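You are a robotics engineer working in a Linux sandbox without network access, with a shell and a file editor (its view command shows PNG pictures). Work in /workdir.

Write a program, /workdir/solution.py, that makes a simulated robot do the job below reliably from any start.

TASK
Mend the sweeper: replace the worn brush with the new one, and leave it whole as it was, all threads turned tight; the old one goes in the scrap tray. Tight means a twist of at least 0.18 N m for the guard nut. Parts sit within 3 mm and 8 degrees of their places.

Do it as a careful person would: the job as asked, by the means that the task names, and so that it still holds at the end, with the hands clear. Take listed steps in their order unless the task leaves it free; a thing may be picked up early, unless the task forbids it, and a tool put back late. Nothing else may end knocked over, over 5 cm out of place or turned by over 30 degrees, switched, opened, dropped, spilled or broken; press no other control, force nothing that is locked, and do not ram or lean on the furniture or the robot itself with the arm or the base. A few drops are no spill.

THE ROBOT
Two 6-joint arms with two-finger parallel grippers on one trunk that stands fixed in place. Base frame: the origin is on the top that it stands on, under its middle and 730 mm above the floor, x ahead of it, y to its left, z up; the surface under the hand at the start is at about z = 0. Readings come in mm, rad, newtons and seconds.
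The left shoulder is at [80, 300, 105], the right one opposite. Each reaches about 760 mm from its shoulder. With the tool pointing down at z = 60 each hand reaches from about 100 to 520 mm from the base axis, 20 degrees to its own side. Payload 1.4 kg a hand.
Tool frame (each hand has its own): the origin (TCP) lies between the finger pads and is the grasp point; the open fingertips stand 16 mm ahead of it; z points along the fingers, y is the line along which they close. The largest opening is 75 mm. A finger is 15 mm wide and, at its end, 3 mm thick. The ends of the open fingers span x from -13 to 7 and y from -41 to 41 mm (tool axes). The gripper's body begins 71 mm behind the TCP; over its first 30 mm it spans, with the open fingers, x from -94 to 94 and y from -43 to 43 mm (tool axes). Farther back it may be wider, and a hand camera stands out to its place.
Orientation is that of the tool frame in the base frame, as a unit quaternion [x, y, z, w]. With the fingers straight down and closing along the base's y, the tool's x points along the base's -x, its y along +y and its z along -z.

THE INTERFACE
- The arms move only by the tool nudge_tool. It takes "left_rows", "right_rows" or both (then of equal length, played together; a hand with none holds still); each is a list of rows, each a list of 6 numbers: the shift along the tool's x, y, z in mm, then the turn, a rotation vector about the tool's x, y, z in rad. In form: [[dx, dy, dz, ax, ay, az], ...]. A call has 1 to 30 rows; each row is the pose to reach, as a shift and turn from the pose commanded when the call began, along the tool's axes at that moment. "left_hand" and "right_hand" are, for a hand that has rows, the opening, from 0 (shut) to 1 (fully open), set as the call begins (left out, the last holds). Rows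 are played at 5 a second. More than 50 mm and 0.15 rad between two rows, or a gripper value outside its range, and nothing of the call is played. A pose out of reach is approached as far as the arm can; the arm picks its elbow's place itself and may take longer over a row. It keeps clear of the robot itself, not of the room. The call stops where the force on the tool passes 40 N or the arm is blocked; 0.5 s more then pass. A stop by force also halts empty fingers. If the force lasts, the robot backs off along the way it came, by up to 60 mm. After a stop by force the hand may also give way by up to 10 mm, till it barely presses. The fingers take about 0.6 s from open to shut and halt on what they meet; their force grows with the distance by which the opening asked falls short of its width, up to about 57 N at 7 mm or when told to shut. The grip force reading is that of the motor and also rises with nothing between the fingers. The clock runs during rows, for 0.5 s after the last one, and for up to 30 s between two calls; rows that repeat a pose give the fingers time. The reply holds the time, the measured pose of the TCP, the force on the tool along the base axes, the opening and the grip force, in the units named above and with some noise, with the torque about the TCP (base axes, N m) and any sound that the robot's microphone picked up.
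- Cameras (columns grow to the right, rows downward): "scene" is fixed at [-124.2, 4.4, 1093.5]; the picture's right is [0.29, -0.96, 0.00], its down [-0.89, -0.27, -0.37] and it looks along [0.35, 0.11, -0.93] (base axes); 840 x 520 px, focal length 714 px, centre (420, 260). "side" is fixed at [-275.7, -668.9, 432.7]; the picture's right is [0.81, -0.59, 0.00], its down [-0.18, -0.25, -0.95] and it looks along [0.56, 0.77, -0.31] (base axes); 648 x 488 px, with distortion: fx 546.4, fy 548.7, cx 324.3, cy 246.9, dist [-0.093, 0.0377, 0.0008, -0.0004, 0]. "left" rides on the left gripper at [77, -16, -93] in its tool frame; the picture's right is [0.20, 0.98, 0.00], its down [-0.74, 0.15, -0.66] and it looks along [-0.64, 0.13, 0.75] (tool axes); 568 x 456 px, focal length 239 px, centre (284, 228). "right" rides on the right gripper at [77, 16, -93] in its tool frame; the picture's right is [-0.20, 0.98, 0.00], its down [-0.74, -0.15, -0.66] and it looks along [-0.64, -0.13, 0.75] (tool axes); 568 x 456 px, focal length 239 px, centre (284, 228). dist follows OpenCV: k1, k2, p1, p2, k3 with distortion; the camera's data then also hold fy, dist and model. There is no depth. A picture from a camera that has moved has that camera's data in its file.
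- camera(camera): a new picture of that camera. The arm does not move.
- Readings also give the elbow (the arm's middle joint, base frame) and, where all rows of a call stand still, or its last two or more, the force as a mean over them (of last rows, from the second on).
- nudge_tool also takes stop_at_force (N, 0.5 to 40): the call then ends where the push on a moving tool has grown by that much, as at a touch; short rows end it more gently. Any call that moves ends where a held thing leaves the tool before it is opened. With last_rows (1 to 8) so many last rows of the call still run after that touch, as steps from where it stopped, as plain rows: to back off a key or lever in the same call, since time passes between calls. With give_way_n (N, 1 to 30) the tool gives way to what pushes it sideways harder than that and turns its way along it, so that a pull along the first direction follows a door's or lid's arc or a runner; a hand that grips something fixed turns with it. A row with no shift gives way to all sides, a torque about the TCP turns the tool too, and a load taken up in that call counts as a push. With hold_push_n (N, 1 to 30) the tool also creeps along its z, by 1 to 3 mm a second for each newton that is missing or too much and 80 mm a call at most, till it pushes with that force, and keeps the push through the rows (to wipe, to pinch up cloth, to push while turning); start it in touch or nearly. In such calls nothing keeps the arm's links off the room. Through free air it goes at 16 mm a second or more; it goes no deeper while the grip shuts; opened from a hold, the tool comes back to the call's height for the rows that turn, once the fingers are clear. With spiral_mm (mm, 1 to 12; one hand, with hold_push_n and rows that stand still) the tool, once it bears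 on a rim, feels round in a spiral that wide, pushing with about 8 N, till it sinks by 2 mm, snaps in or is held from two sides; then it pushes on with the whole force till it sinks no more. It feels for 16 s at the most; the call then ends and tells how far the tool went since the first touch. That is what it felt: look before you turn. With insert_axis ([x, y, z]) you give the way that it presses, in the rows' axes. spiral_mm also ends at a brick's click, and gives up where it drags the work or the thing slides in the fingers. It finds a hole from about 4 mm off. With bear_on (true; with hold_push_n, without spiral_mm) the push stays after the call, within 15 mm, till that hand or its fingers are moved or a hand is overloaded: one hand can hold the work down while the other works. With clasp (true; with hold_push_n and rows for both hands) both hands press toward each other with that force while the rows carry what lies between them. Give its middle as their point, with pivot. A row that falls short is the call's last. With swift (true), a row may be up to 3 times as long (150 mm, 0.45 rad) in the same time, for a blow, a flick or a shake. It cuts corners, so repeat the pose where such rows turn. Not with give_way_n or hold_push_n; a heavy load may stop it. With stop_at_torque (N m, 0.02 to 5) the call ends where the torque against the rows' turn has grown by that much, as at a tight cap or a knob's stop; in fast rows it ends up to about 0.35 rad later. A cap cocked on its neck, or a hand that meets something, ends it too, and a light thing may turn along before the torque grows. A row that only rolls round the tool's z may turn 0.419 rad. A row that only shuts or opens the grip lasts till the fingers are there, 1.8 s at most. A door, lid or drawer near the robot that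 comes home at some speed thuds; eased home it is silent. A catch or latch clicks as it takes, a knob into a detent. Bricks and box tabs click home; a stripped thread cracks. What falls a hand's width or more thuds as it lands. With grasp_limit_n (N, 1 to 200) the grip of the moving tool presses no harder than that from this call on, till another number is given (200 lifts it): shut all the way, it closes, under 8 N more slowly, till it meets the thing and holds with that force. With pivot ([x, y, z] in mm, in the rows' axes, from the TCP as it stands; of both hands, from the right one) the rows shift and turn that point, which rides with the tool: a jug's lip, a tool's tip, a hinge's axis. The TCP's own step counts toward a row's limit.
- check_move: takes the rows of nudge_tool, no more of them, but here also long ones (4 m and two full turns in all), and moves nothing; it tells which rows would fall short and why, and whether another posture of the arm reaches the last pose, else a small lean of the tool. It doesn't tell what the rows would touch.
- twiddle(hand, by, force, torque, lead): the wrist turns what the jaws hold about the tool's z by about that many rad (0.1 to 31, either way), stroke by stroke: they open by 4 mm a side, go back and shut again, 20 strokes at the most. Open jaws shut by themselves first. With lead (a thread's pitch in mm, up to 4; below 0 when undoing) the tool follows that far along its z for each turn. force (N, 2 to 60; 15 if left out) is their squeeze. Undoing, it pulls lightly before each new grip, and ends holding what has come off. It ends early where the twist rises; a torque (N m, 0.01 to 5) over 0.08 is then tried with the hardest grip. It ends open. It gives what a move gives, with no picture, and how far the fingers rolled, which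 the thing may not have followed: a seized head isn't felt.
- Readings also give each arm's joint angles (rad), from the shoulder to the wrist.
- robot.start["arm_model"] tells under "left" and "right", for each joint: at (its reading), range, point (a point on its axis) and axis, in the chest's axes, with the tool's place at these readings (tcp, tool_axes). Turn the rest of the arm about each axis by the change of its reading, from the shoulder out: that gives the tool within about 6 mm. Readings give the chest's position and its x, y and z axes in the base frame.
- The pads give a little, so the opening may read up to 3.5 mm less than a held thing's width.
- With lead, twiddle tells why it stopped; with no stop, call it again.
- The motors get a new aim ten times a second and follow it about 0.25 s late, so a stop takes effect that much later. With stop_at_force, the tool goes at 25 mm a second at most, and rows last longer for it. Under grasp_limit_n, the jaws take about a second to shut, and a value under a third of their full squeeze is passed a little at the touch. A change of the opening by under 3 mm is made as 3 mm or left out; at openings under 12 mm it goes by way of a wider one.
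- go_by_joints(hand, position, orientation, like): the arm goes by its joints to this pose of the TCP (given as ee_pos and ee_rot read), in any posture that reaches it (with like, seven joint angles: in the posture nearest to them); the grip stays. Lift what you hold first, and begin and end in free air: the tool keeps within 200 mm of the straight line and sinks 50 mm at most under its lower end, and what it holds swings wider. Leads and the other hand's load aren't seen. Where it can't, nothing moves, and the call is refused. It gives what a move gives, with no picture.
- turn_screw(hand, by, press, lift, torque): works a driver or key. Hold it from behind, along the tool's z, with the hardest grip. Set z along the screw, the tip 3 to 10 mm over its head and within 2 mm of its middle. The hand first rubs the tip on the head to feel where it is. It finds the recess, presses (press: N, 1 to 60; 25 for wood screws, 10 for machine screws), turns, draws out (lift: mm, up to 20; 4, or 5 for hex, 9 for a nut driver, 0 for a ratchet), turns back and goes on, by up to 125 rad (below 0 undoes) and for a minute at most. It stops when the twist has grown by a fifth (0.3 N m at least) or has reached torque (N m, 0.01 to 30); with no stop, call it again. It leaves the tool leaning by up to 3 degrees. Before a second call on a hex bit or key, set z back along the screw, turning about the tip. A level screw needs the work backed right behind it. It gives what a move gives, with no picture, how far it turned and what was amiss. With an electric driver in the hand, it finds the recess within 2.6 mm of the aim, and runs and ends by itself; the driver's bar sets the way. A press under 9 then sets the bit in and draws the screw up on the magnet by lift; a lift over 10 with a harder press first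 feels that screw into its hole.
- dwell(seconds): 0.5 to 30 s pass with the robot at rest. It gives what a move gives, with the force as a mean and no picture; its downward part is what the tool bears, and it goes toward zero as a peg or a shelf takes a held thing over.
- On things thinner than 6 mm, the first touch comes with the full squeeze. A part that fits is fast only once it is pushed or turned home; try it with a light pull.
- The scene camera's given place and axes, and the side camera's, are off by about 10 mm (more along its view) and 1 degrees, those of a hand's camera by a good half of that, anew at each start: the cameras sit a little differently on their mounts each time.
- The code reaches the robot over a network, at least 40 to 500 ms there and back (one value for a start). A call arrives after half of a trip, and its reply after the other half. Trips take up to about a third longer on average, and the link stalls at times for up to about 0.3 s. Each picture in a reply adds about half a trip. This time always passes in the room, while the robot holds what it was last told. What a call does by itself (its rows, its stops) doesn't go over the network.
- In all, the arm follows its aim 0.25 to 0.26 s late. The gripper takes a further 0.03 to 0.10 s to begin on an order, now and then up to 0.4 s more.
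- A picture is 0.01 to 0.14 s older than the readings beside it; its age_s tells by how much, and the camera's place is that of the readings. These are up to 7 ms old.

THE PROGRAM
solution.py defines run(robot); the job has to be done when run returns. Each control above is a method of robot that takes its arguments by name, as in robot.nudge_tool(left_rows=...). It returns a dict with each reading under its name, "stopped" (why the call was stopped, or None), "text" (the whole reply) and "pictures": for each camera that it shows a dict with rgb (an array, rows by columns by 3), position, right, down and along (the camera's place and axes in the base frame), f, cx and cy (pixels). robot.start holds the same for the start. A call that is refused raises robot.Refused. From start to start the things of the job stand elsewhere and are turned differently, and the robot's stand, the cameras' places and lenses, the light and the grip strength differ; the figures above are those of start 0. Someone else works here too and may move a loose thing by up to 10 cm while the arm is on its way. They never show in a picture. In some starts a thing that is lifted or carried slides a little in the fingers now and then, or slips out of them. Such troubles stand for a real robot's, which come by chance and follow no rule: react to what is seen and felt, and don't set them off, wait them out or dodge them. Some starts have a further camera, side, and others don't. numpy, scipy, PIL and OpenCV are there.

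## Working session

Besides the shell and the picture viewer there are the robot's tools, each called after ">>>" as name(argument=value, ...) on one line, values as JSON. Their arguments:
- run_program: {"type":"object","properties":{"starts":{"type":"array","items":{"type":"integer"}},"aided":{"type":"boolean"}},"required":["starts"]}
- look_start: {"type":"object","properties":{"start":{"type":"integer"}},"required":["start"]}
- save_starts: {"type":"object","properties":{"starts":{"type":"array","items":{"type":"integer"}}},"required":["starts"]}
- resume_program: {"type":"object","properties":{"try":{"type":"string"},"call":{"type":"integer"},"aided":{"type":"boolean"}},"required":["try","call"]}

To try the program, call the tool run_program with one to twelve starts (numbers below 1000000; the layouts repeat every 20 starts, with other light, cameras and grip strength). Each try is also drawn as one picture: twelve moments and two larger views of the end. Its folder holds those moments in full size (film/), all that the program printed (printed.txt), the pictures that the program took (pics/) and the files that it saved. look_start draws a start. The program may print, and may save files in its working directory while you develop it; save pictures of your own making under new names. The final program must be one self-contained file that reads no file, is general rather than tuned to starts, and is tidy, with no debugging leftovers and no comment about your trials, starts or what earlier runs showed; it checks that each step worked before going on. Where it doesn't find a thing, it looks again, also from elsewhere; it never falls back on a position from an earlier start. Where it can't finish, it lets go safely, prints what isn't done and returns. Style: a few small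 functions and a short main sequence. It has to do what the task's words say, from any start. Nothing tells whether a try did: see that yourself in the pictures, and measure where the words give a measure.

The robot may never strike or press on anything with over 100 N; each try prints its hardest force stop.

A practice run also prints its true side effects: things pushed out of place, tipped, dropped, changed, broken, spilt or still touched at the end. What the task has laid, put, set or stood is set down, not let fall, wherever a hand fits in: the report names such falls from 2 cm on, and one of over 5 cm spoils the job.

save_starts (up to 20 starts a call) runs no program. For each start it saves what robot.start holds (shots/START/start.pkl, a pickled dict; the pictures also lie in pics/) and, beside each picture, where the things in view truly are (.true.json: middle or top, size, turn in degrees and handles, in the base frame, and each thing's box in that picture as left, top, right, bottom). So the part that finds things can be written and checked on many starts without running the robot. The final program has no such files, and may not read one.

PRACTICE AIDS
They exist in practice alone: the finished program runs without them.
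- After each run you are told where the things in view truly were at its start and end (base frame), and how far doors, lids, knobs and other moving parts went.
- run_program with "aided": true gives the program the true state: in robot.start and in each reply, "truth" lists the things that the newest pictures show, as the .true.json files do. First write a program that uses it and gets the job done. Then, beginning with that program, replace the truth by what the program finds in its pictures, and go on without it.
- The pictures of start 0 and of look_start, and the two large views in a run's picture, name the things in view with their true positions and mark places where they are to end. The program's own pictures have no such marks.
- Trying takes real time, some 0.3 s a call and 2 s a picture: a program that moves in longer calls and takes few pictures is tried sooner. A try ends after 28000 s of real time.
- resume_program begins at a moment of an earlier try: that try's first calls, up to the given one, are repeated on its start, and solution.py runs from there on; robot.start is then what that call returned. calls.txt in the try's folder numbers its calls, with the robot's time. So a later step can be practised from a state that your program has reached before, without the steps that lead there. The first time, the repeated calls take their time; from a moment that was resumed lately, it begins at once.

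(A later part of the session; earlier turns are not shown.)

View /tmp/m0.png

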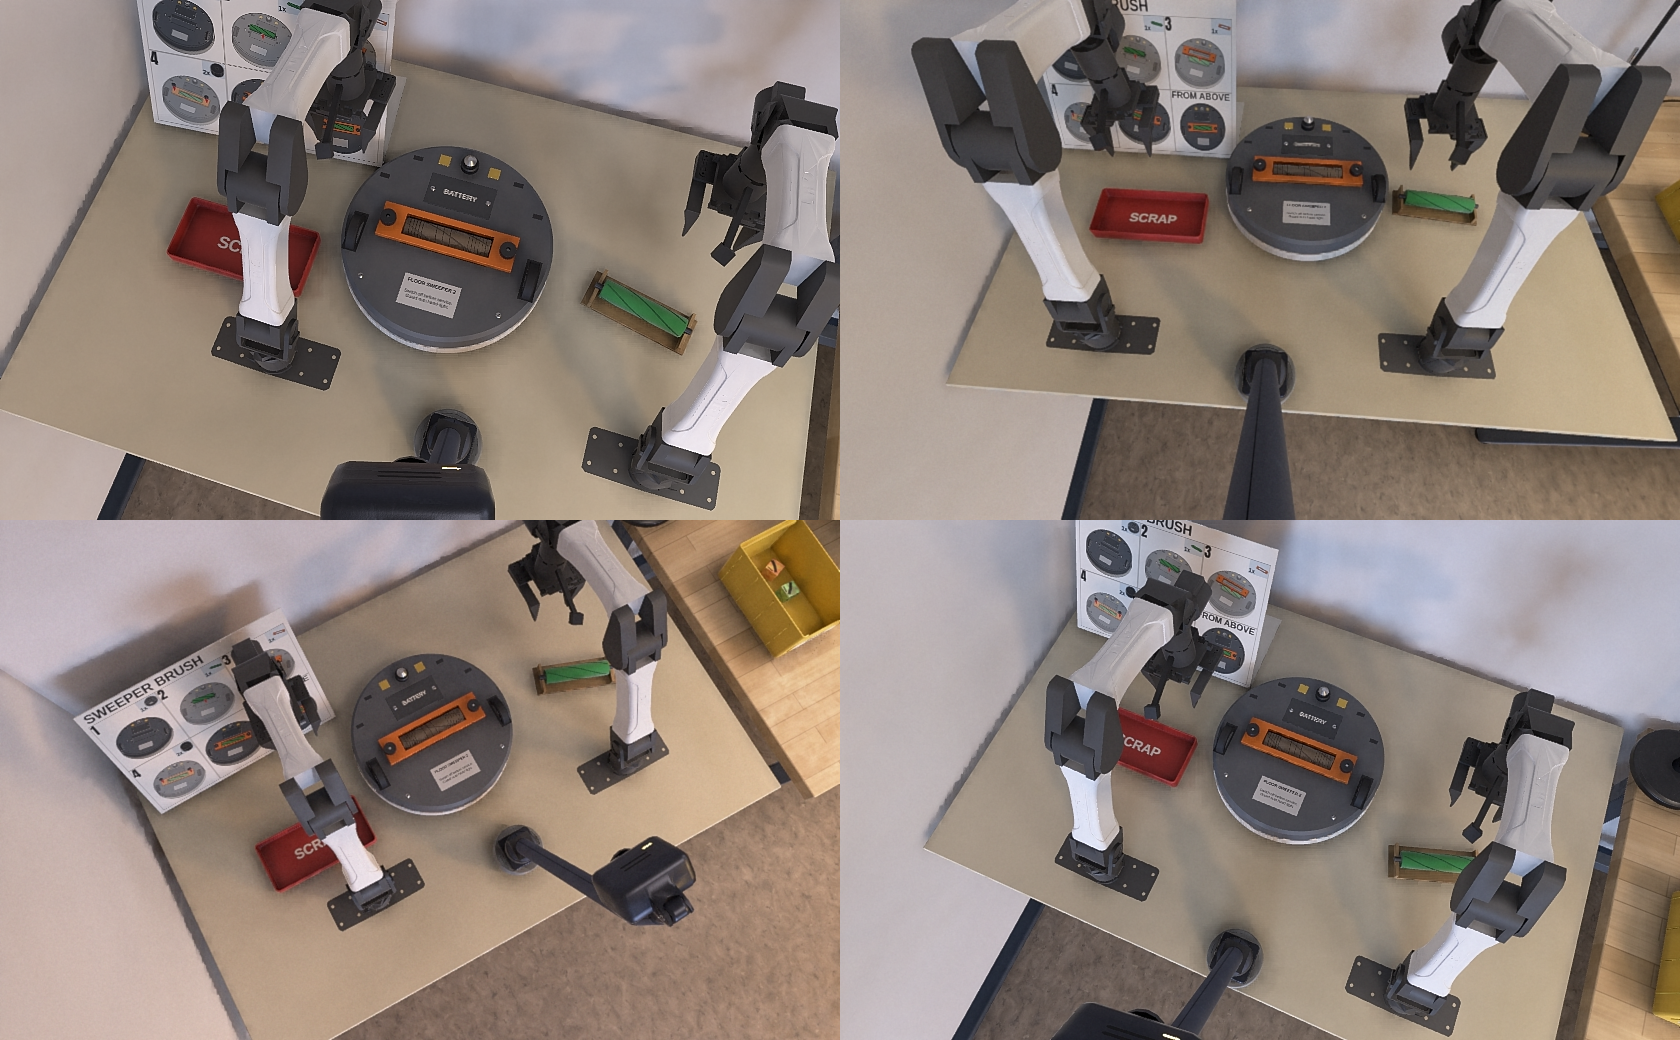

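View /tmp/m1.png

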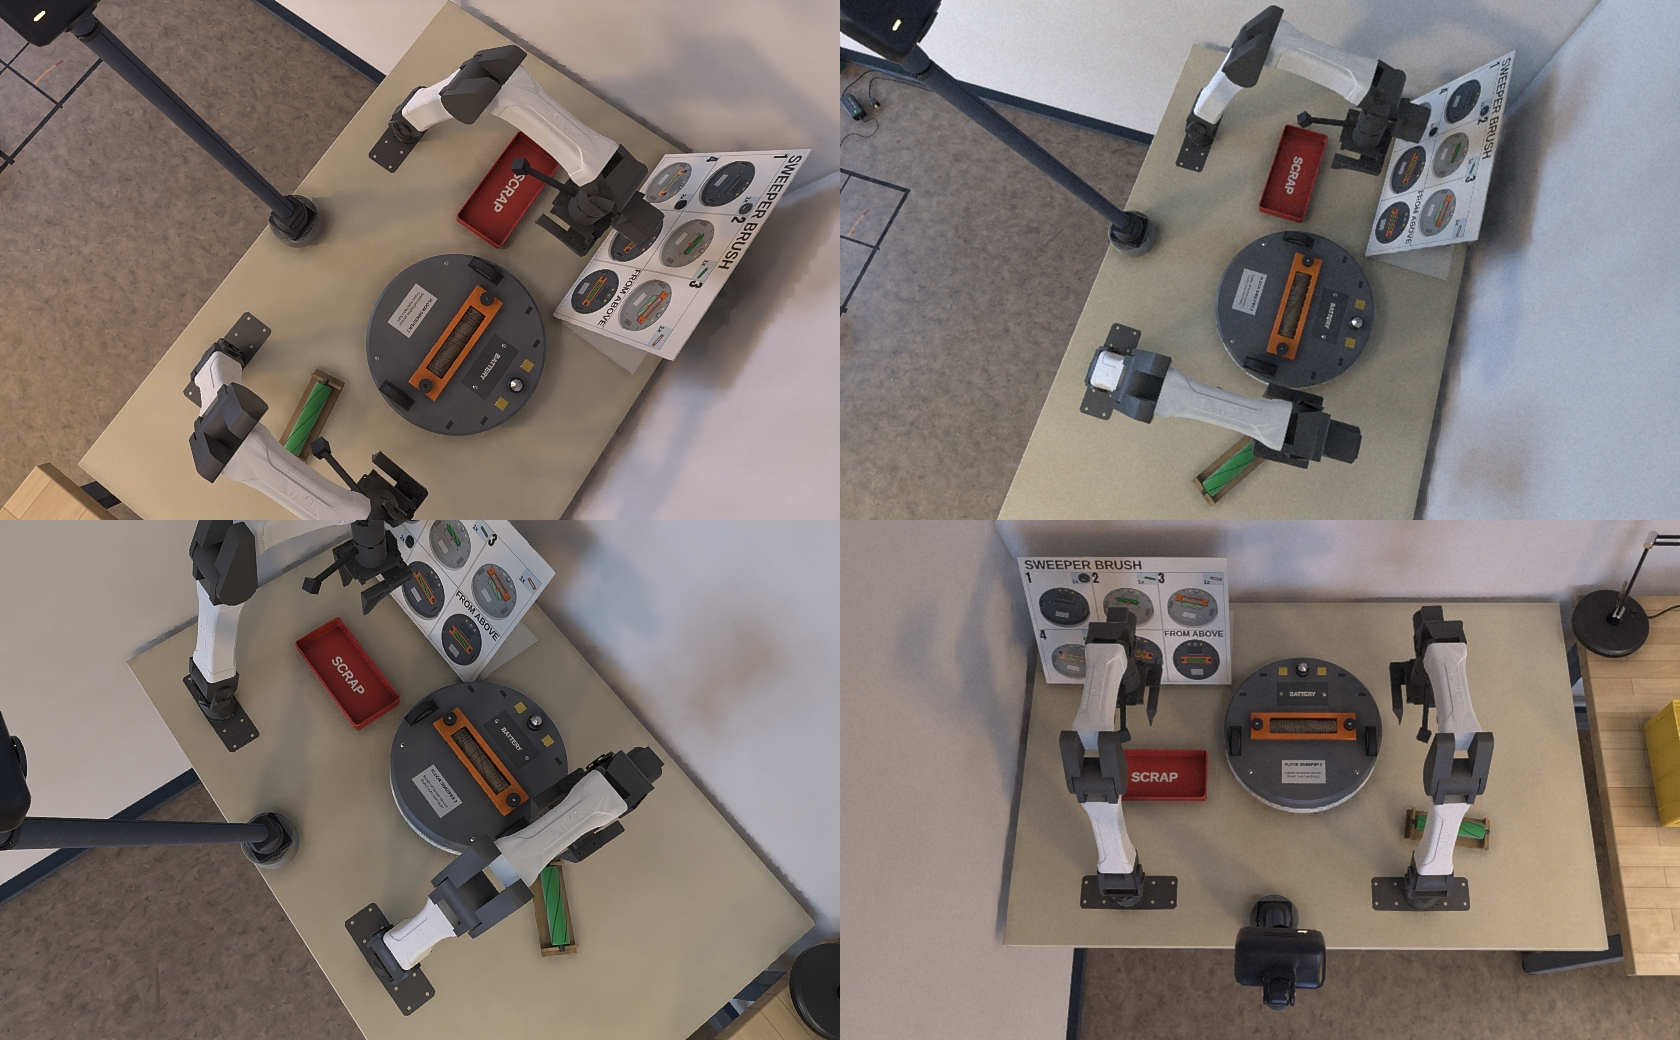

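View /tmp/m3.png

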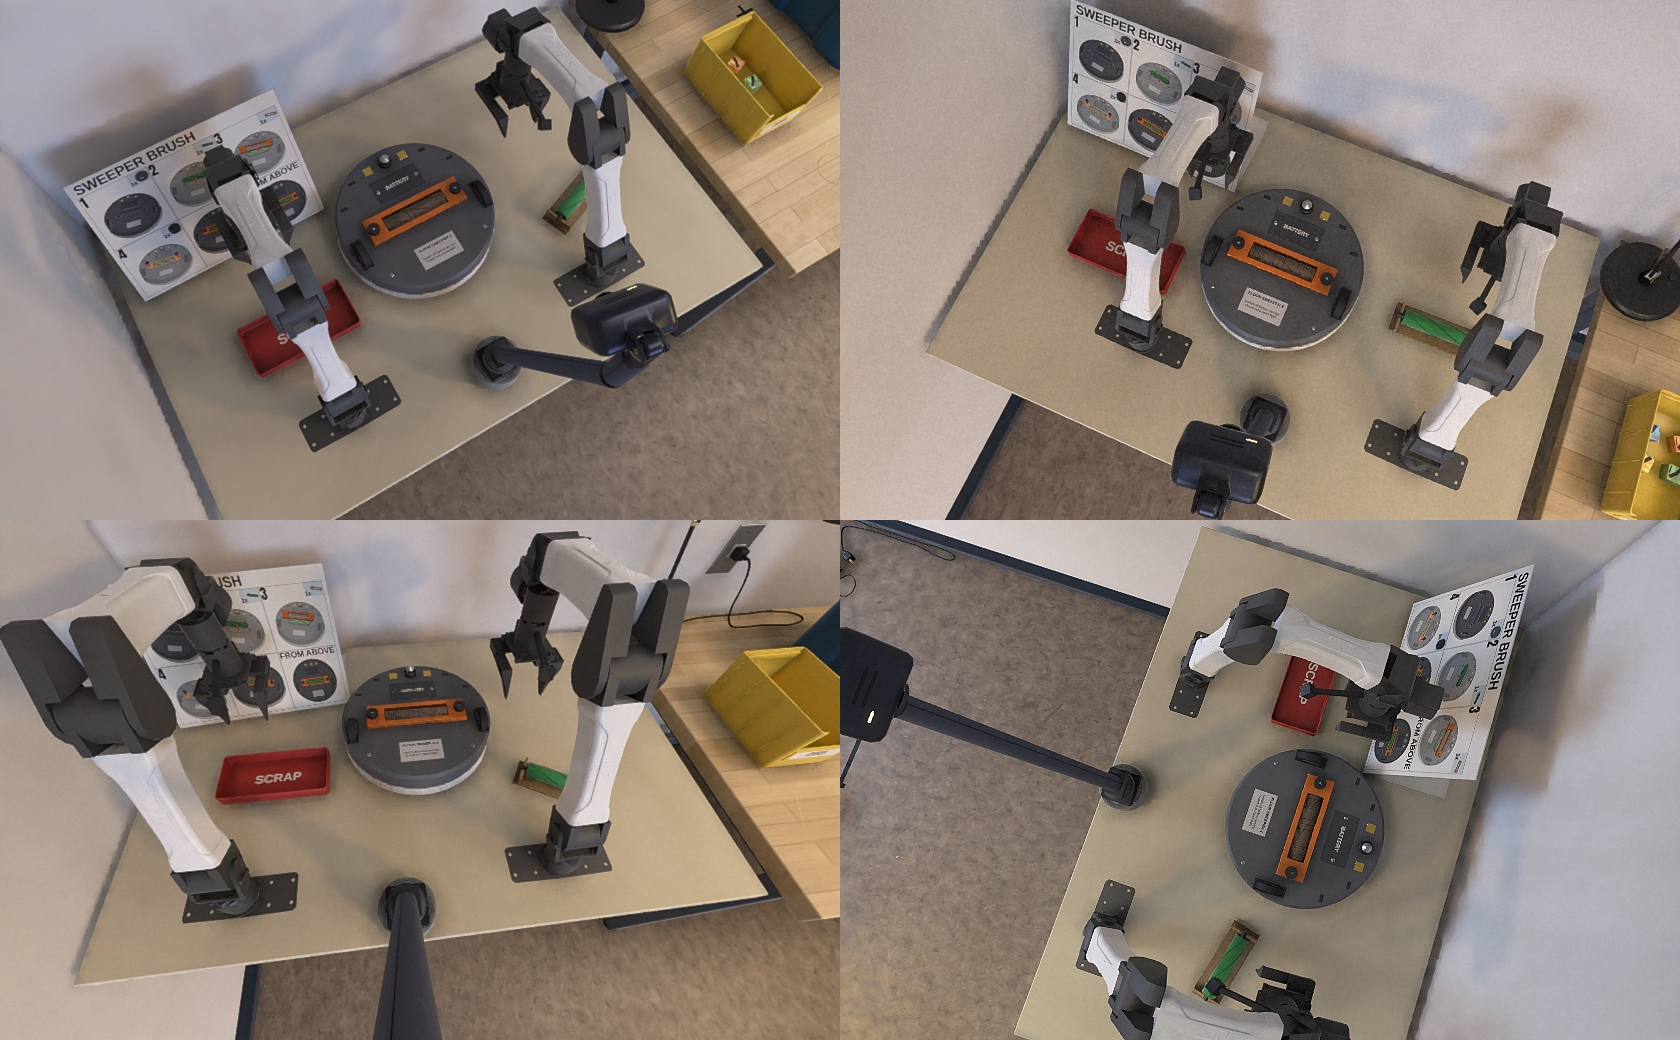

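View /tmp/m4.png

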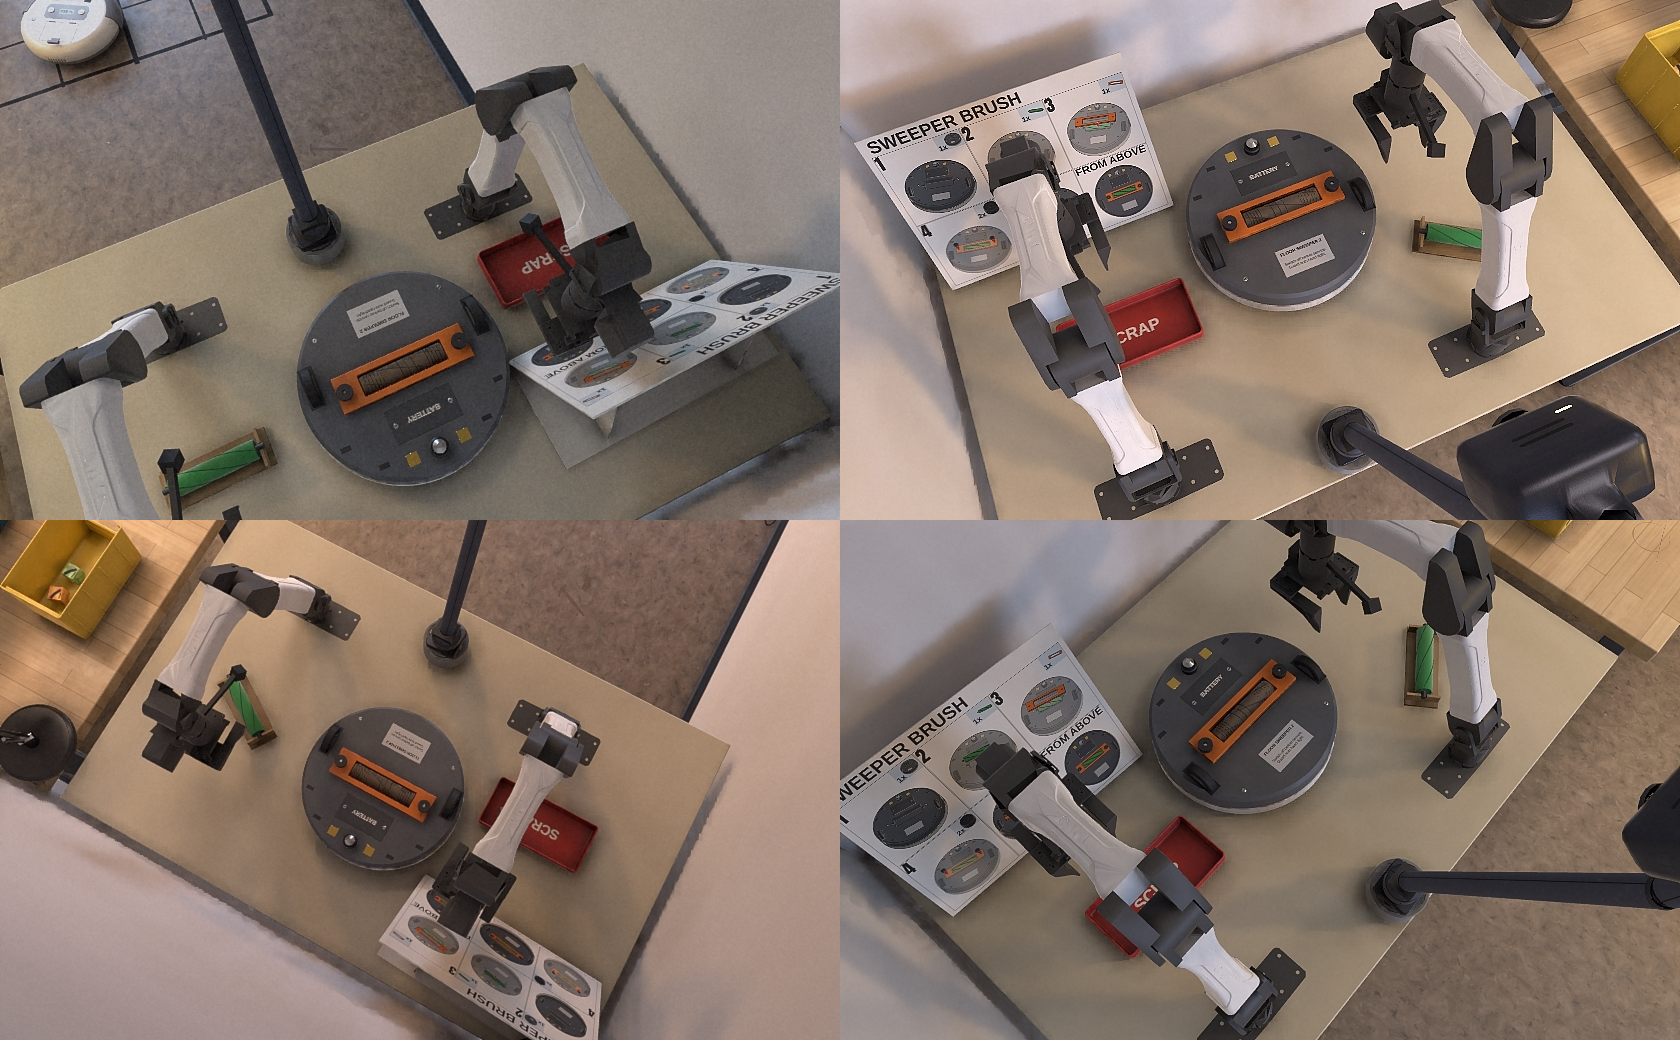

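```bash
mkdir -p /workdir/dev; cd /workdir; cat > dev/kin.py <<'E'
import numpy as np
from scipy.spatial.transform import Rotation as Rot
from scipy.optimize import least_squares
def rot(v): return Rot.from_rotvec(v).as_matrix()
def pose(R=np.eye(3),p=(0,0,0)):
    T=np.eye(4);T[:3,:3]=R;T[:3,3]=p;return T
DOWN=np.diag([-1.,1,-1])
class Kin:
    def __init__(s,start,hand):
        m=start['arm_model'][hand]
        k=[0,1,3,4,5,6]
        s.at=np.array(m['at'])[k]; s.ax=np.array(m['axis'])[k]; s.ax/=np.linalg.norm(s.ax,axis=1)[:,None]
        c=np.array(start['chest position'])
        s.pt=np.array(m['point'])[k]+c; s.rg=np.array(m['range'])[k]
        s.T0=pose(Rot.from_matrix(np.array(m['tool_axes']).T).as_matrix(),np.array(m['tcp'])+c)
    def fk(s,q):
        T=np.eye(4)
        for a,p,d in zip(s.ax,s.pt,q-s.at):
            R=rot(a*d); T=T@pose(R,p-R@p)
        return T@s.T0
    def ik(s,T,q0=None,m=0.0):
        q0=s.at if q0 is None else q0
        def f(q):
            F=s.fk(q); return np.r_[F[:3,3]-T[:3,3],200*Rot.from_matrix(F[:3,:3]@T[:3,:3].T).as_rotvec()]
        r=least_squares(f,np.clip(q0,s.rg[:,0]+m+1e-3,s.rg[:,1]-m-1e-3),bounds=(s.rg[:,0]+m,s.rg[:,1]-m))
        return r.x,np.linalg.norm(r.fun)
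E
cat > /tmp/b.py <<'E'
import sys,pickle; sys.path.insert(0,'dev')
from kin import *
s=pickle.load(open('shots/0/start.pkl','rb'))
for h in ['left','right']:
    K=Kin(s,h); print(K.fk(K.at).round(3))
K={h:Kin(s,h) for h in ['left','right']}
for (x,y) in [(300,90),(300,40),(350,40),(350,-10),(400,40),(400,-10),(400,-60),(400,-110)]:
  for nm,dy in [('L',97),('C',0),('R',-97)]:
    for h in ['left','right']:
      for z in [97,120]:
        ok=[]
        for yaw in range(-180,180,10):
            T=pose(rot([0,0,np.radians(yaw)])@DOWN,[x,y+dy,z])
            b=np.arctan2(y+dy-(300 if h=='left' else -300),x-60)
            q0=K[h].at.copy(); q0[0]=b*(-1 if h=='left' else 1); q0[5]=(np.radians(yaw)-b+np.pi)%(2*np.pi)-np.pi
            if h=='right': q0[5]*=-1
            q,e=K[h].ik(T,q0)
            ok.append('#' if e<0.5 else ('+' if e<6 else '.'))
        if '#' in ok or '+' in ok: print((x,y),nm,h.ljust(5),str(z).ljust(3),''.join(ok[:18]),''.join(ok[18:]))
E
time python3 /tmp/b.py
```

```text
[[-1.000e+00 -1.000e-03 -1.700e-02  3.967e+02]
 [-1.000e-03  1.000e+00 -5.000e-03  2.961e+02]
 [ 1.700e-02 -5.000e-03 -1.000e+00  1.153e+02]
 [ 0.000e+00  0.000e+00  0.000e+00  1.000e+00]]
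[[-1.000e+00 -1.000e-03 -3.000e-02  3.971e+02]
 [-1.000e-03  1.000e+00  7.000e-03 -2.957e+02]
 [ 3.000e-02  7.000e-03 -1.000e+00  1.207e+02]
 [ 0.000e+00  0.000e+00  0.000e+00  1.000e+00]]
(300, 90) L left  97  ...############### ###########.......
(300, 90) L left  120 ...############### ###########.......
(300, 90) C left  97  ..################ #########.........
(300, 90) C left  120 ..################ #########.........
(300, 90) C right 97  #...........###++. ..............+###
(300, 90) C right 120 +...........++.... ................++
(300, 90) R left  97  .################# ########..........
(300, 90) R left  120 .################# ########..........
(300, 90) R right 97  ...........####### ##################
(300, 90) R right 120 ...........####### ##################
(300, 40) L left  97  ..################ ##########........
(300, 40) L left  120 ..################ ##########........
(300, 40) C left  97  .################# ########..........
(300, 40) C left  120 .################# ########..........
(300, 40) C right 97  +..........+###### ##################
(300, 40) C right 120 +..........+#####+ ++........+++#####
(300, 40) R left  97  +#######++++..++++ #######...........
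(300, 40) R left  120 +###++............ .++####...........
(300, 40) R right 97  ..........+####### ##################
(300, 40) R right 120 ..........+####### ##################
(350, 40) L left  97  ...############### ##########........
(350, 40) L left  120 ...############### ##########........
(350, 40) C left  97  ..################ #########.........
(350, 40) C left  120 ..################ #########.........
(350, 40) C right 97  ...........#####++ ...........++#####
(350, 40) C right 120 ...........##++... ..............++##
(350, 40) R left  97  .###++............ ...++###..........
(350, 40) R left  120 .++............... ......++..........
(350, 40) R right 97  ..........######## #################.
(350, 40) R right 120 ..........######## #################.
(350, -10) L left  97  ..################ #########+........
(350, -10) L left  120 ..################ #########+........
(350, -10) L right 97  ...........++..... ................++
(350, -10) C left  97  .#########+++++++# ########..........
(350, -10) C left  120 .#####++.......... .+++####..........
(350, -10) C right 97  ..........+####### #################+
(350, -10) C right 120 ..........+######+ +++....++++######+
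(350, -10) R right 97  .........######### ################+.
(350, -10) R right 120 .........######### ################+.
(400, 40) L left  97  ...+############## ##########+.......
(400, 40) L left  120 ...+############## ##########+.......
(400, 40) C left  97  ..########++++++++ +########.........
(400, 40) C left  120 ..#####++......... ...++####.........
(400, 40) C right 97  ...........++..... ...............++.
(400, 40) R left  97  .+................ ..................
(400, 40) R right 97  ..........######## ##++++##########+.
(400, 40) R right 120 ..........#####+++ ........+++#####+.
(400, -10) L left  97  ...############### ##########........
(400, -10) L left  120 ...########+++++++ +#########........
(400, -10) C left  97  ..###++........... ....+####.........
(400, -10) C left  120 ..++.............. .......++.........
(400, -10) C right 97  ..........#####++. ..........++#####.
(400, -10) C right 120 ..........##++.... .............++##.
(400, -10) R right 97  .........######### ################..
(400, -10) R right 120 .........######### ################..
(400, -60) L left  97  ..########++++..++ +########.........
(400, -60) L left  120 ..####++.......... ...++####.........
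(400, -60) L right 97  ...........++..... ...............++.
(400, -60) C left  97  .+................ ..................
(400, -60) C right 97  .........+######## ################+.
(400, -60) C right 120 .........+#####+++ ........+++#####+.
(400, -60) R right 97  ........########## ###############...
(400, -60) R right 120 ........########## ###############...
(400, -110) L left  97  ..###++........... ....++###.........
(400, -110) L left  120 ..++.............. .......++.........
(400, -110) L right 97  ..........#####++. ..........++#####.
(400, -110) L right 120 ..........##++.... .............++##.
(400, -110) C right 97  .........######### ################..
(400, -110) C right 120 .........######### ################..
(400, -110) R right 97  .......+########## ##############+...
(400, -110) R right 120 .......+########## ##############+...
real	0m34.894s
user	0m34.589s
sys	0m0.102s
```

```bash
cd /workdir; cat > dev/base0.py <<'E'
import numpy as np, cv2, pickle, os
from scipy.spatial.transform import Rotation as Rot
def rot(v): return Rot.from_rotvec(v).as_matrix()
def rvec(R): return Rot.from_matrix(R).as_rotvec()
def pose(R=np.eye(3),p=(0,0,0)):
    T=np.eye(4);T[:3,:3]=R;T[:3,3]=p;return T
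DOWN=np.diag([-1.,1,-1])
def down(yaw=0,lean=0,side=0):
    return rot([0,0,np.radians(yaw)])@rot([0,-np.radians(lean),0])@rot([np.radians(side),0,0])@DOWN
LOG=[]
class Arm:
    def __init__(s,robot,hand):
        s.robot,s.hand=robot,hand; s.r=robot.start; s.cmd=s.read()
    def read(s):
        return pose(Rot.from_quat(s.r[s.hand+'_ee_rot']).as_matrix(),s.r[s.hand+'_ee_pos'])
    def go(s,T,grip=None,step=25,hold=0,**kw):
        D=np.linalg.inv(s.cmd)@T; v=rvec(D[:3,:3]); d=D[:3,3]
        n=int(max(1,np.ceil(np.linalg.norm(d)/step),np.ceil(np.linalg.norm(v)/0.12)))
        rows=[list(map(float,np.r_[d,v]*(i+1)/n)) for i in range(n)]
        rows+=[rows[-1]]*hold
        a={s.hand+'_rows':rows}
        if grip is not None: a[s.hand+'_hand']=grip
        s.r=s.robot.nudge_tool(**a,**kw); s.cmd=T.copy()
        M=s.read(); E=np.linalg.inv(T)@M
        print(s.hand,'go',T[:3,3].round(1),'err',(M[:3,3]-T[:3,3]).round(1),np.degrees(rvec(M[:3,:3]@T[:3,:3].T)).round(1),'F',s.r[s.hand+'_ft_force'],'w',s.r[s.hand+'_width'],s.r['stopped'],list(s.r.get('pictures',{})))
        return s.r
    def snap(s,name,cam=None):
        r=s.robot.camera(camera=cam or s.hand); r['name']=name; LOG.append(r); s.r=r if s.hand+'_ee_pos' in r else s.r
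        return r
def dump(): pickle.dump(LOG,open('log.pkl','wb'))
E
cat dev/base0.py - > solution.py <<'E'
def run(robot):
    print(os.getcwd(), os.listdir('.'), os.path.exists('/workdir/dev'), [m for m in dir(robot) if not m.startswith('_')])
    L,R=Arm(robot,'left'),Arm(robot,'right')
    r=R.go(pose(down(0),[330,-250,130])); print(r['text']); print(r.keys())
    r=R.snap('a'); print(r['text']); print(r.keys())
    R.go(pose(down(-12),[294,-236,90])); R.snap('b')
    R.go(pose(down(78),[294,-236,90])); R.snap('c')
    R.go(pose(down(78),[294,-236,62])); R.snap('d')
    R.go(pose(down(78),[290,-280,75])); R.snap('e')
    R.go(pose(down(0),[294,-280,100])); 
    R.go(pose(down(-100),[300,-190,80])); R.snap('f')
    R.go(pose(down(0),[294,-280,140])); 
    L.go(pose(down(0),[300,296,150]))
    L.go(pose(down(0,30),[300,350,200])); L.snap('leaf1')
    L.go(pose(down(0,30),[290,430,220])); L.snap('leaf2')
    L.go(pose(down(0,30),[290,520,220])); L.snap('leaf3')
    L.go(pose(down(0,10),[300,296,180]))
    L.go(pose(down(0),[300,187,150])); L.snap('g')
    L.go(pose(down(0),[300,187,125])); L.snap('h')
    L.go(pose(down(0),[300,90,150])); L.snap('i')
    L.go(pose(down(-90),[300,187,150])); L.snap('j')
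    L.go(pose(down(-90),[300,187,120])); L.snap('k')
    L.go(pose(down(-90),[300,187,120]),grip=0.5); L.snap('l')
    L.go(pose(down(-90),[300,187,120]),grip=0.0); L.snap('m')
    r=robot.check_move(left_rows=[[0,0,-200,0,0,0]]); print(r)
    dump()
E
```

```text
(no output)
```

>>> run_program(starts=[0], aided=true)

```text
start 0: the program ran to its end; ended at 40 s after 37 calls; force stops 0; side effects: none; picture: runs/002_start0/film.png
truly, at the start (base frame, mm): brush middle [294.0, -236.0, 25.0], turned -102.0 degrees; brush guard middle [300.0, 90.0, 77.0], turned -90.0 degrees; guard nut middle [300.0, 187.0, 87.0], turned -90.0 degrees; guard nut middle [300.0, -7.0, 87.0], turned -90.0 degrees; worn brush middle [300.0, 90.0, 67.0], turned -90.0 degrees; scrap tray top [210.0, 410.0, 4.0], turned -90.0 degrees; left drive wheel middle [268.0, 232.0, 67.0], turned to -0.0 degrees (shut 0.0, open 360.0); brush holder middle [293.0, -236.0, 13.0], turned -12.0 degrees; service leaflet middle [502.0, 459.0, 133.0], turned -86.0 degrees; upturned sweeper middle [300.0, 90.0, 49.0], turned -90.0 degrees; scrap tray middle [210.0, 410.0, 15.0], turned -90.0 degrees; right drive wheel middle [268.0, -52.0, 67.0], turned to -0.0 degrees (shut 0.0, open 360.0); desk lamp middle [520.0, -699.0, 258.0], turned -30.0 degrees
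truly, at the end (base frame, mm): brush middle [294.0, -236.0, 25.0], turned -102.0 degrees; brush guard middle [300.0, 90.0, 77.0], turned -90.0 degrees; guard nut middle [300.0, 187.0, 87.0], turned -90.0 degrees; guard nut middle [300.0, -7.0, 87.0], turned -90.0 degrees; worn brush middle [300.0, 90.0, 67.0], turned -90.0 degrees; scrap tray top [210.0, 410.0, 4.0], turned -90.0 degrees; left drive wheel middle [268.0, 232.0, 67.0], turned to -0.0 degrees (shut 0.0, open 360.0); upturned sweeper middle [300.0, 90.0, 49.0], turned -90.0 degrees; brush holder middle [293.0, -236.0, 13.0], turned -12.0 degrees; right drive wheel middle [268.0, -52.0, 67.0], turned to -0.0 degrees (shut 0.0, open 360.0); scrap tray middle [210.0, 410.0, 15.0], turned -90.0 degrees; service leaflet middle [502.0, 459.0, 133.0], turned -86.0 degrees
truly, parts that move: left drive wheel turns from 0 (shut) to 360 (open) degrees: -0 at the start, -0 to -0 on the way, -0 at the end; right drive wheel turns from 0 (shut) to 360 (open) degrees: -0 at the start, -0 to -0 on the way, -0 at the end
] F [-0.4, 1.4, -1.2] w 74.9 None []
left go [300. 187. 150.] err [ 0.3 -1.4 -0.6] [ 0.2  0.3 -0. ] F [0.9, -1.0, 0.5] w 74.9 None []
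left go [300. 187. 120.] err [-0.5  0.  -0.9] [0.2 0.2 0.2] F [-0.6, 0.0, 0.7] w 74.9 None []
left go [300. 187. 120.] err [-0.9  0.7 -1. ] [0.2 0.2 0.2] F [-0.1, 0.9, -0.6] w 38.0 None []
left go [300. 187. 120.] err [-1.   0.7 -1. ] [0.2 0.2 0.2] F [-0.3, 0.3, 0.1] w 0.0 None []
{'stopped': None, 'text': 'left hand would fall short: row 1 (row 1: joint 4 at its end (1 is at the shoulder); short by 141.0 mm and 0.0 rad; no clear posture reaches the last pose from here)', 'left hand would fall short': 'row 1 (row 1: joint 4 at its end (1 is at the shoulder); short by 141.0 mm and 0.0 rad; no clear posture reaches the last pose from here)', 'truth': [{'name': 'brush', 'centre': [294.0, -236.0, 25.0], 'size': [164.0, 34.0, 34.0], 'yaw': -102.0, 'tilt': 9, 'foot_top_z': [6.0, 44.0]}, {'name': 'brush guard', 'centre': [300.0, 90.0, 77.0], 'size': [220.0, 58.0, 9.0], 'yaw': -90.0, 'tilt': 0, 'foot_top_z': [72.0, 81.0]}, {'name': 'guard nut', 'centre': [300.0, 187.0, 87.0], 'size': [26.0, 26.0, 12.0], 'yaw': -90.0, 'tilt': 0, 'foot_top_z': [81.0, 93.0]}, {'name': 'guard nut', 'centre': [300.0, -7.0, 87.0], 'size': [26.0, 26.0, 12.0], 'yaw': -90.0, 'tilt': 0, 'foot_top_z': [81.0, 93.0]}, {'name': 'worn brush', 'centre': [300.0, 90.0, 67.0], 'size': [164.0, 34.0, 34.0], 'yaw': -90.0, 'tilt': 0, 'foot_top_z': [50.0, 84.0]}, {'name': 'scrap tray', 'top': [210.0, 410.0, 4.0], 'size': [220.0, 100.0], 'yaw': -90.0}, {'name': 'left drive wheel', 'centre': [268.0, 232.0, 67.0], 'moves': 'turns', 'axis': [0.0, -1.0, 0.0], 'pivot': [268.0, 232.0, 67.0], 'now': -0.0, 'shut_open': [0.0, 360.0]}, {'name': 'upturned sweeper', 'centre': [300.0, 90.0, 49.0], 'size': [336.0, 336.0, 97.0], 'yaw': -90.0, 'tilt': 0, 'foot_top_z': [0.0, 97.0]}, {'name': 'brush holder', 'centre': [293.0, -236.0, 13.0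], 'size': [64.0, 176.0, 26.0], 'yaw': -12.0, 'tilt': 0, 'foot_top_z': [0.0, 26.0]}, {'name': 'right drive wheel', 'centre': [268.0, -52.0, 67.0], 'moves': 'turns', 'axis': [0.0, -1.0, 0.0], 'pivot': [268.0, -52.0, 67.0], 'now': -0.0, 'shut_open': [0.0, 360.0]}, {'name': 'scrap tray', 'centre': [210.0, 410.0, 15.0], 'size': [230.0, 110.0, 30.0], 'yaw': -90.0, 'tilt': 0, 'foot_top_z': [0.0, 30.0]}, {'name': 'service leaflet', 'centre': [502.0, 459.0, 133.0], 'size': [420.0, 193.0, 265.0], 'yaw': -86.0, 'tilt': 0, 'foot_top_z': [0.0, 265.0]}], 'pictures': {}}
```

```bash
cd /workdir; ls runs/002_start0 runs/002_start0/pics | head -70; cut -c1-330 runs/002_start0/printed.txt | head -90
```

```text
runs/002_start0:
calls.txt
film
film.png
log.pkl
pics
printed.txt
solution.py

runs/002_start0/pics:
000_left.json
000_left.png
000_right.json
000_right.png
000_scene.json
000_scene.png
000_side.json
000_side.png
002_right.json
002_right.png
004_right.json
004_right.png
007_right.json
007_right.png
009_right.json
009_right.png
011_right.json
011_right.png
015_right.json
015_right.png
020_left.json
020_left.png
022_left.json
022_left.png
025_left.json
025_left.png
028_left.json
028_left.png
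031_left.json
031_left.png
033_left.json
033_left.png
036_left.json
036_left.png
038_left.json
038_left.png
040_left.json
040_left.png
042_left.json
042_left.png
/workdir/runs/002_start0 ['.link', 'solution.py', 'printed.txt', 'pics'] True ['Refused', 'start']
right go [ 330. -250.  130.] err [ 1.  -0.9 -1.6] [ 0.2  0.5 -0.2] F [1.3, -0.1, -0.1] w 74.9 None []
clock: 1.4
left_ee_pos: [396.6, 295.8, 115.2]
left_ee_rot: [0.0, 1.0, -0.003, -0.009]
left_ft_force: [-0.5, -0.4, 0.0]
left_ft_torque: [-0.01, -0.02, -0.02]
left_width: 74.9
left_gripper_force: 0.0
left_joint angles: [0.009, 0.442, 0.0, 1.326, 1.391, 1.566, 0.009]
left_elbow: [193.0, 298.9, 344.0]
right_ee_pos: [331.0, -250.9, 128.4]
right_ee_rot: [0.002, 1.0, 0.002, -0.004]
right_ft_force: [1.3, -0.1, -0.1]
right_ft_torque: [0.0, -0.01, 0.01]
right_width: 74.9
right_gripper_force: 0.1
right_joint angles: [0.152, 0.183, 0.0, 1.613, 1.353, 1.567, 0.155]
right_elbow: [126.9, -290.0, 364.9]
right joints allow a turn about the tool's z of: [1.92, -2.269]
chest position: [0.1, -0.1, 105.0]
chest axes: [[1.0, 0.0, 0.0], [0.0, 1.0, 0.0], [0.0, 0.0, 1.0]]
dict_keys(['stopped', 'text', 'clock', 'left_ee_pos', 'left_ee_rot', 'left_ft_force', 'left_ft_torque', 'left_width', 'left_gripper_force', 'left_joint angles', 'left_elbow', 'right_ee_pos', 'right_ee_rot', 'right_ft_force', 'right_ft_torque', 'right_width', 'right_gripper_force', 'right_joint angles', 'right_elbow', "right join
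taken
dict_keys(['stopped', 'text', 'taken', 'truth', 'pictures', 'name'])
right go [ 294. -236.   90.] err [ 0.8 -0.7 -0.8] [0.2 0.4 0.2] F [2.4, 0.9, 0.5] w 74.9 None []
right go [ 294. -236.   90.] err [ 0.5  0.3 -0.8] [ 0.2  0.1 -0.5] F [1.4, -0.2, 0.1] w 74.9 None []
right go [ 294. -236.   62.] err [ 0.9 -0.1  4.3] [ 0.6 -0.7 -0.4] F [0.5, 0.3, -0.1] w 74.9 None []
right go [ 290. -280.   75.] err [ 3.6  2.  -0.8] [ 0.2 -0.4 -0.1] F [0.7, 0.2, -0.1] w 74.9 None []
right go [ 294. -280.  100.] err [-1.3  0.9 -1.7] [0.1 0.1 0.6] F [-1.2, 0.5, -0.5] w 74.9 None []
right go [ 300. -190.   80.] err [ 1.6 -0.3 -0.7] [0.  0.2 0.2] F [1.1, 0.1, 0.7] w 74.9 None []
right go [ 294. -280.  140.] err [-1.5  1.5 -1.7] [-0.1  0.  -0.2] F [-1.7, 0.5, -1.1] w 74.9 None []
left go [300. 296. 150.] err [ 3.5 -1.6 -0.3] [-0.2  0.1 -0.1] F [1.3, -0.2, 0.8] w 74.9 None []
left go [300. 350. 200.] err [ 0.  -0.7  0.4] [ 0.3  0.5 -0.1] F [1.0, -0.5, 0.7] w 74.9 None []
left go [290. 430. 220.] err [-1.   0.4 -0.5] [ 0.2 -0.   0.2] F [-0.2, -1.4, -1.4] w 74.9 None []
left go [290. 520. 220.] err [ 1.2 -0.6  0. ] [ 0.3 -0.   0.2] F [0.3, -0.7, -0.1] w 74.9 None []
left go [300. 296. 180.] err [-1.2  0.2 -0.5] [-0.3 -0.3 -0.3] F [-1.0, 0.4, -0.7] w 74.9 None []
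left go [300. 187. 150.] err [-0.9  2.9  0.3] [ 0.5 -0.5 -0.3] F [-0.1, 0.4, -0.2] w 74.9 None []
left go [300. 187. 125.] err [1.8 1.7 3.3] [ 0.2 -0.8 -0.3] F [0.1, 0.0, 0.7] w 74.9 None []
left go [300.  90. 150.] err [-0.3  2.2  1.8] [ 0.1 -0.3 -0.3] F [-0.4, 1.4, -1.2] w 74.9 None []
left go [300. 187. 150.] err [ 0.3 -1.4 -0.6] [ 0.2  0.3 -0. ] F [0.9, -1.0, 0.5] w 74.9 None []
left go [300. 187. 120.] err [-0.5  0.  -0.9] [0.2 0.2 0.2] F [-0.6, 0.0, 0.7] w 74.9 None []
left go [300. 187. 120.] err [-0.9  0.7 -1. ] [0.2 0.2 0.2] F [-0.1, 0.9, -0.6] w 38.0 None []
left go [300. 187. 120.] err [-1.   0.7 -1. ] [0.2 0.2 0.2] F [-0.3, 0.3, 0.1] w 0.0 None []
{'stopped': None, 'text': 'left hand would fall short: row 1 (row 1: joint 4 at its end (1 is at the shoulder); short by 141.0 mm and 0.0 rad; no clear posture reaches the last pose from here)', 'left hand would fall short': 'row 1 (row 1: joint 4 at its end (1 is at the shoulder); short by 141.0 mm and 0.0 rad; no clear posture
```

```bash
cd /workdir; cat > dev/mont.py <<'E'
import sys,cv2,numpy as np
# usage: mont.py out cols scale [crop x0,y0,x1,y1|-] files...
out,cols,sc,crop=sys.argv[1],int(sys.argv[2]),float(sys.argv[3]),sys.argv[4]
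ims=[]
for f in sys.argv[5:]:
    im=cv2.imread(f)
    if crop!='-':
        x0,y0,x1,y1=map(int,crop.split(',')); im=im[y0:y1,x0:x1]
    im=cv2.resize(im,None,fx=sc,fy=sc,interpolation=cv2.INTER_CUBIC if sc>1 else cv2.INTER_AREA)
    cv2.putText(im,'/'.join(f.split('/')[-3::2])[-30:],(3,12),0,0.42,(0,255,255),1)
    ims.append(im)
h=max(i.shape[0] for i in ims);w=max(i.shape[1] for i in ims)
rows=-(-len(ims)//cols)
M=np.zeros((rows*h,cols*w,3),np.uint8)
for k,i in enumerate(ims): M[k//cols*h:k//cols*h+i.shape[0],k%cols*w:k%cols*w+i.shape[1]]=i
cv2.imwrite(out,M)
E
P=runs/002_start0/pics; python3 dev/mont.py /tmp/a.png 3 1 - $P/0{02,04,07,09,11,15}_right.png; python3 dev/mont.py /tmp/b.png 3 1 - $P/0{20,22,25,28,31,33,36,38,42}_left.png
```

```text
(no output)
```

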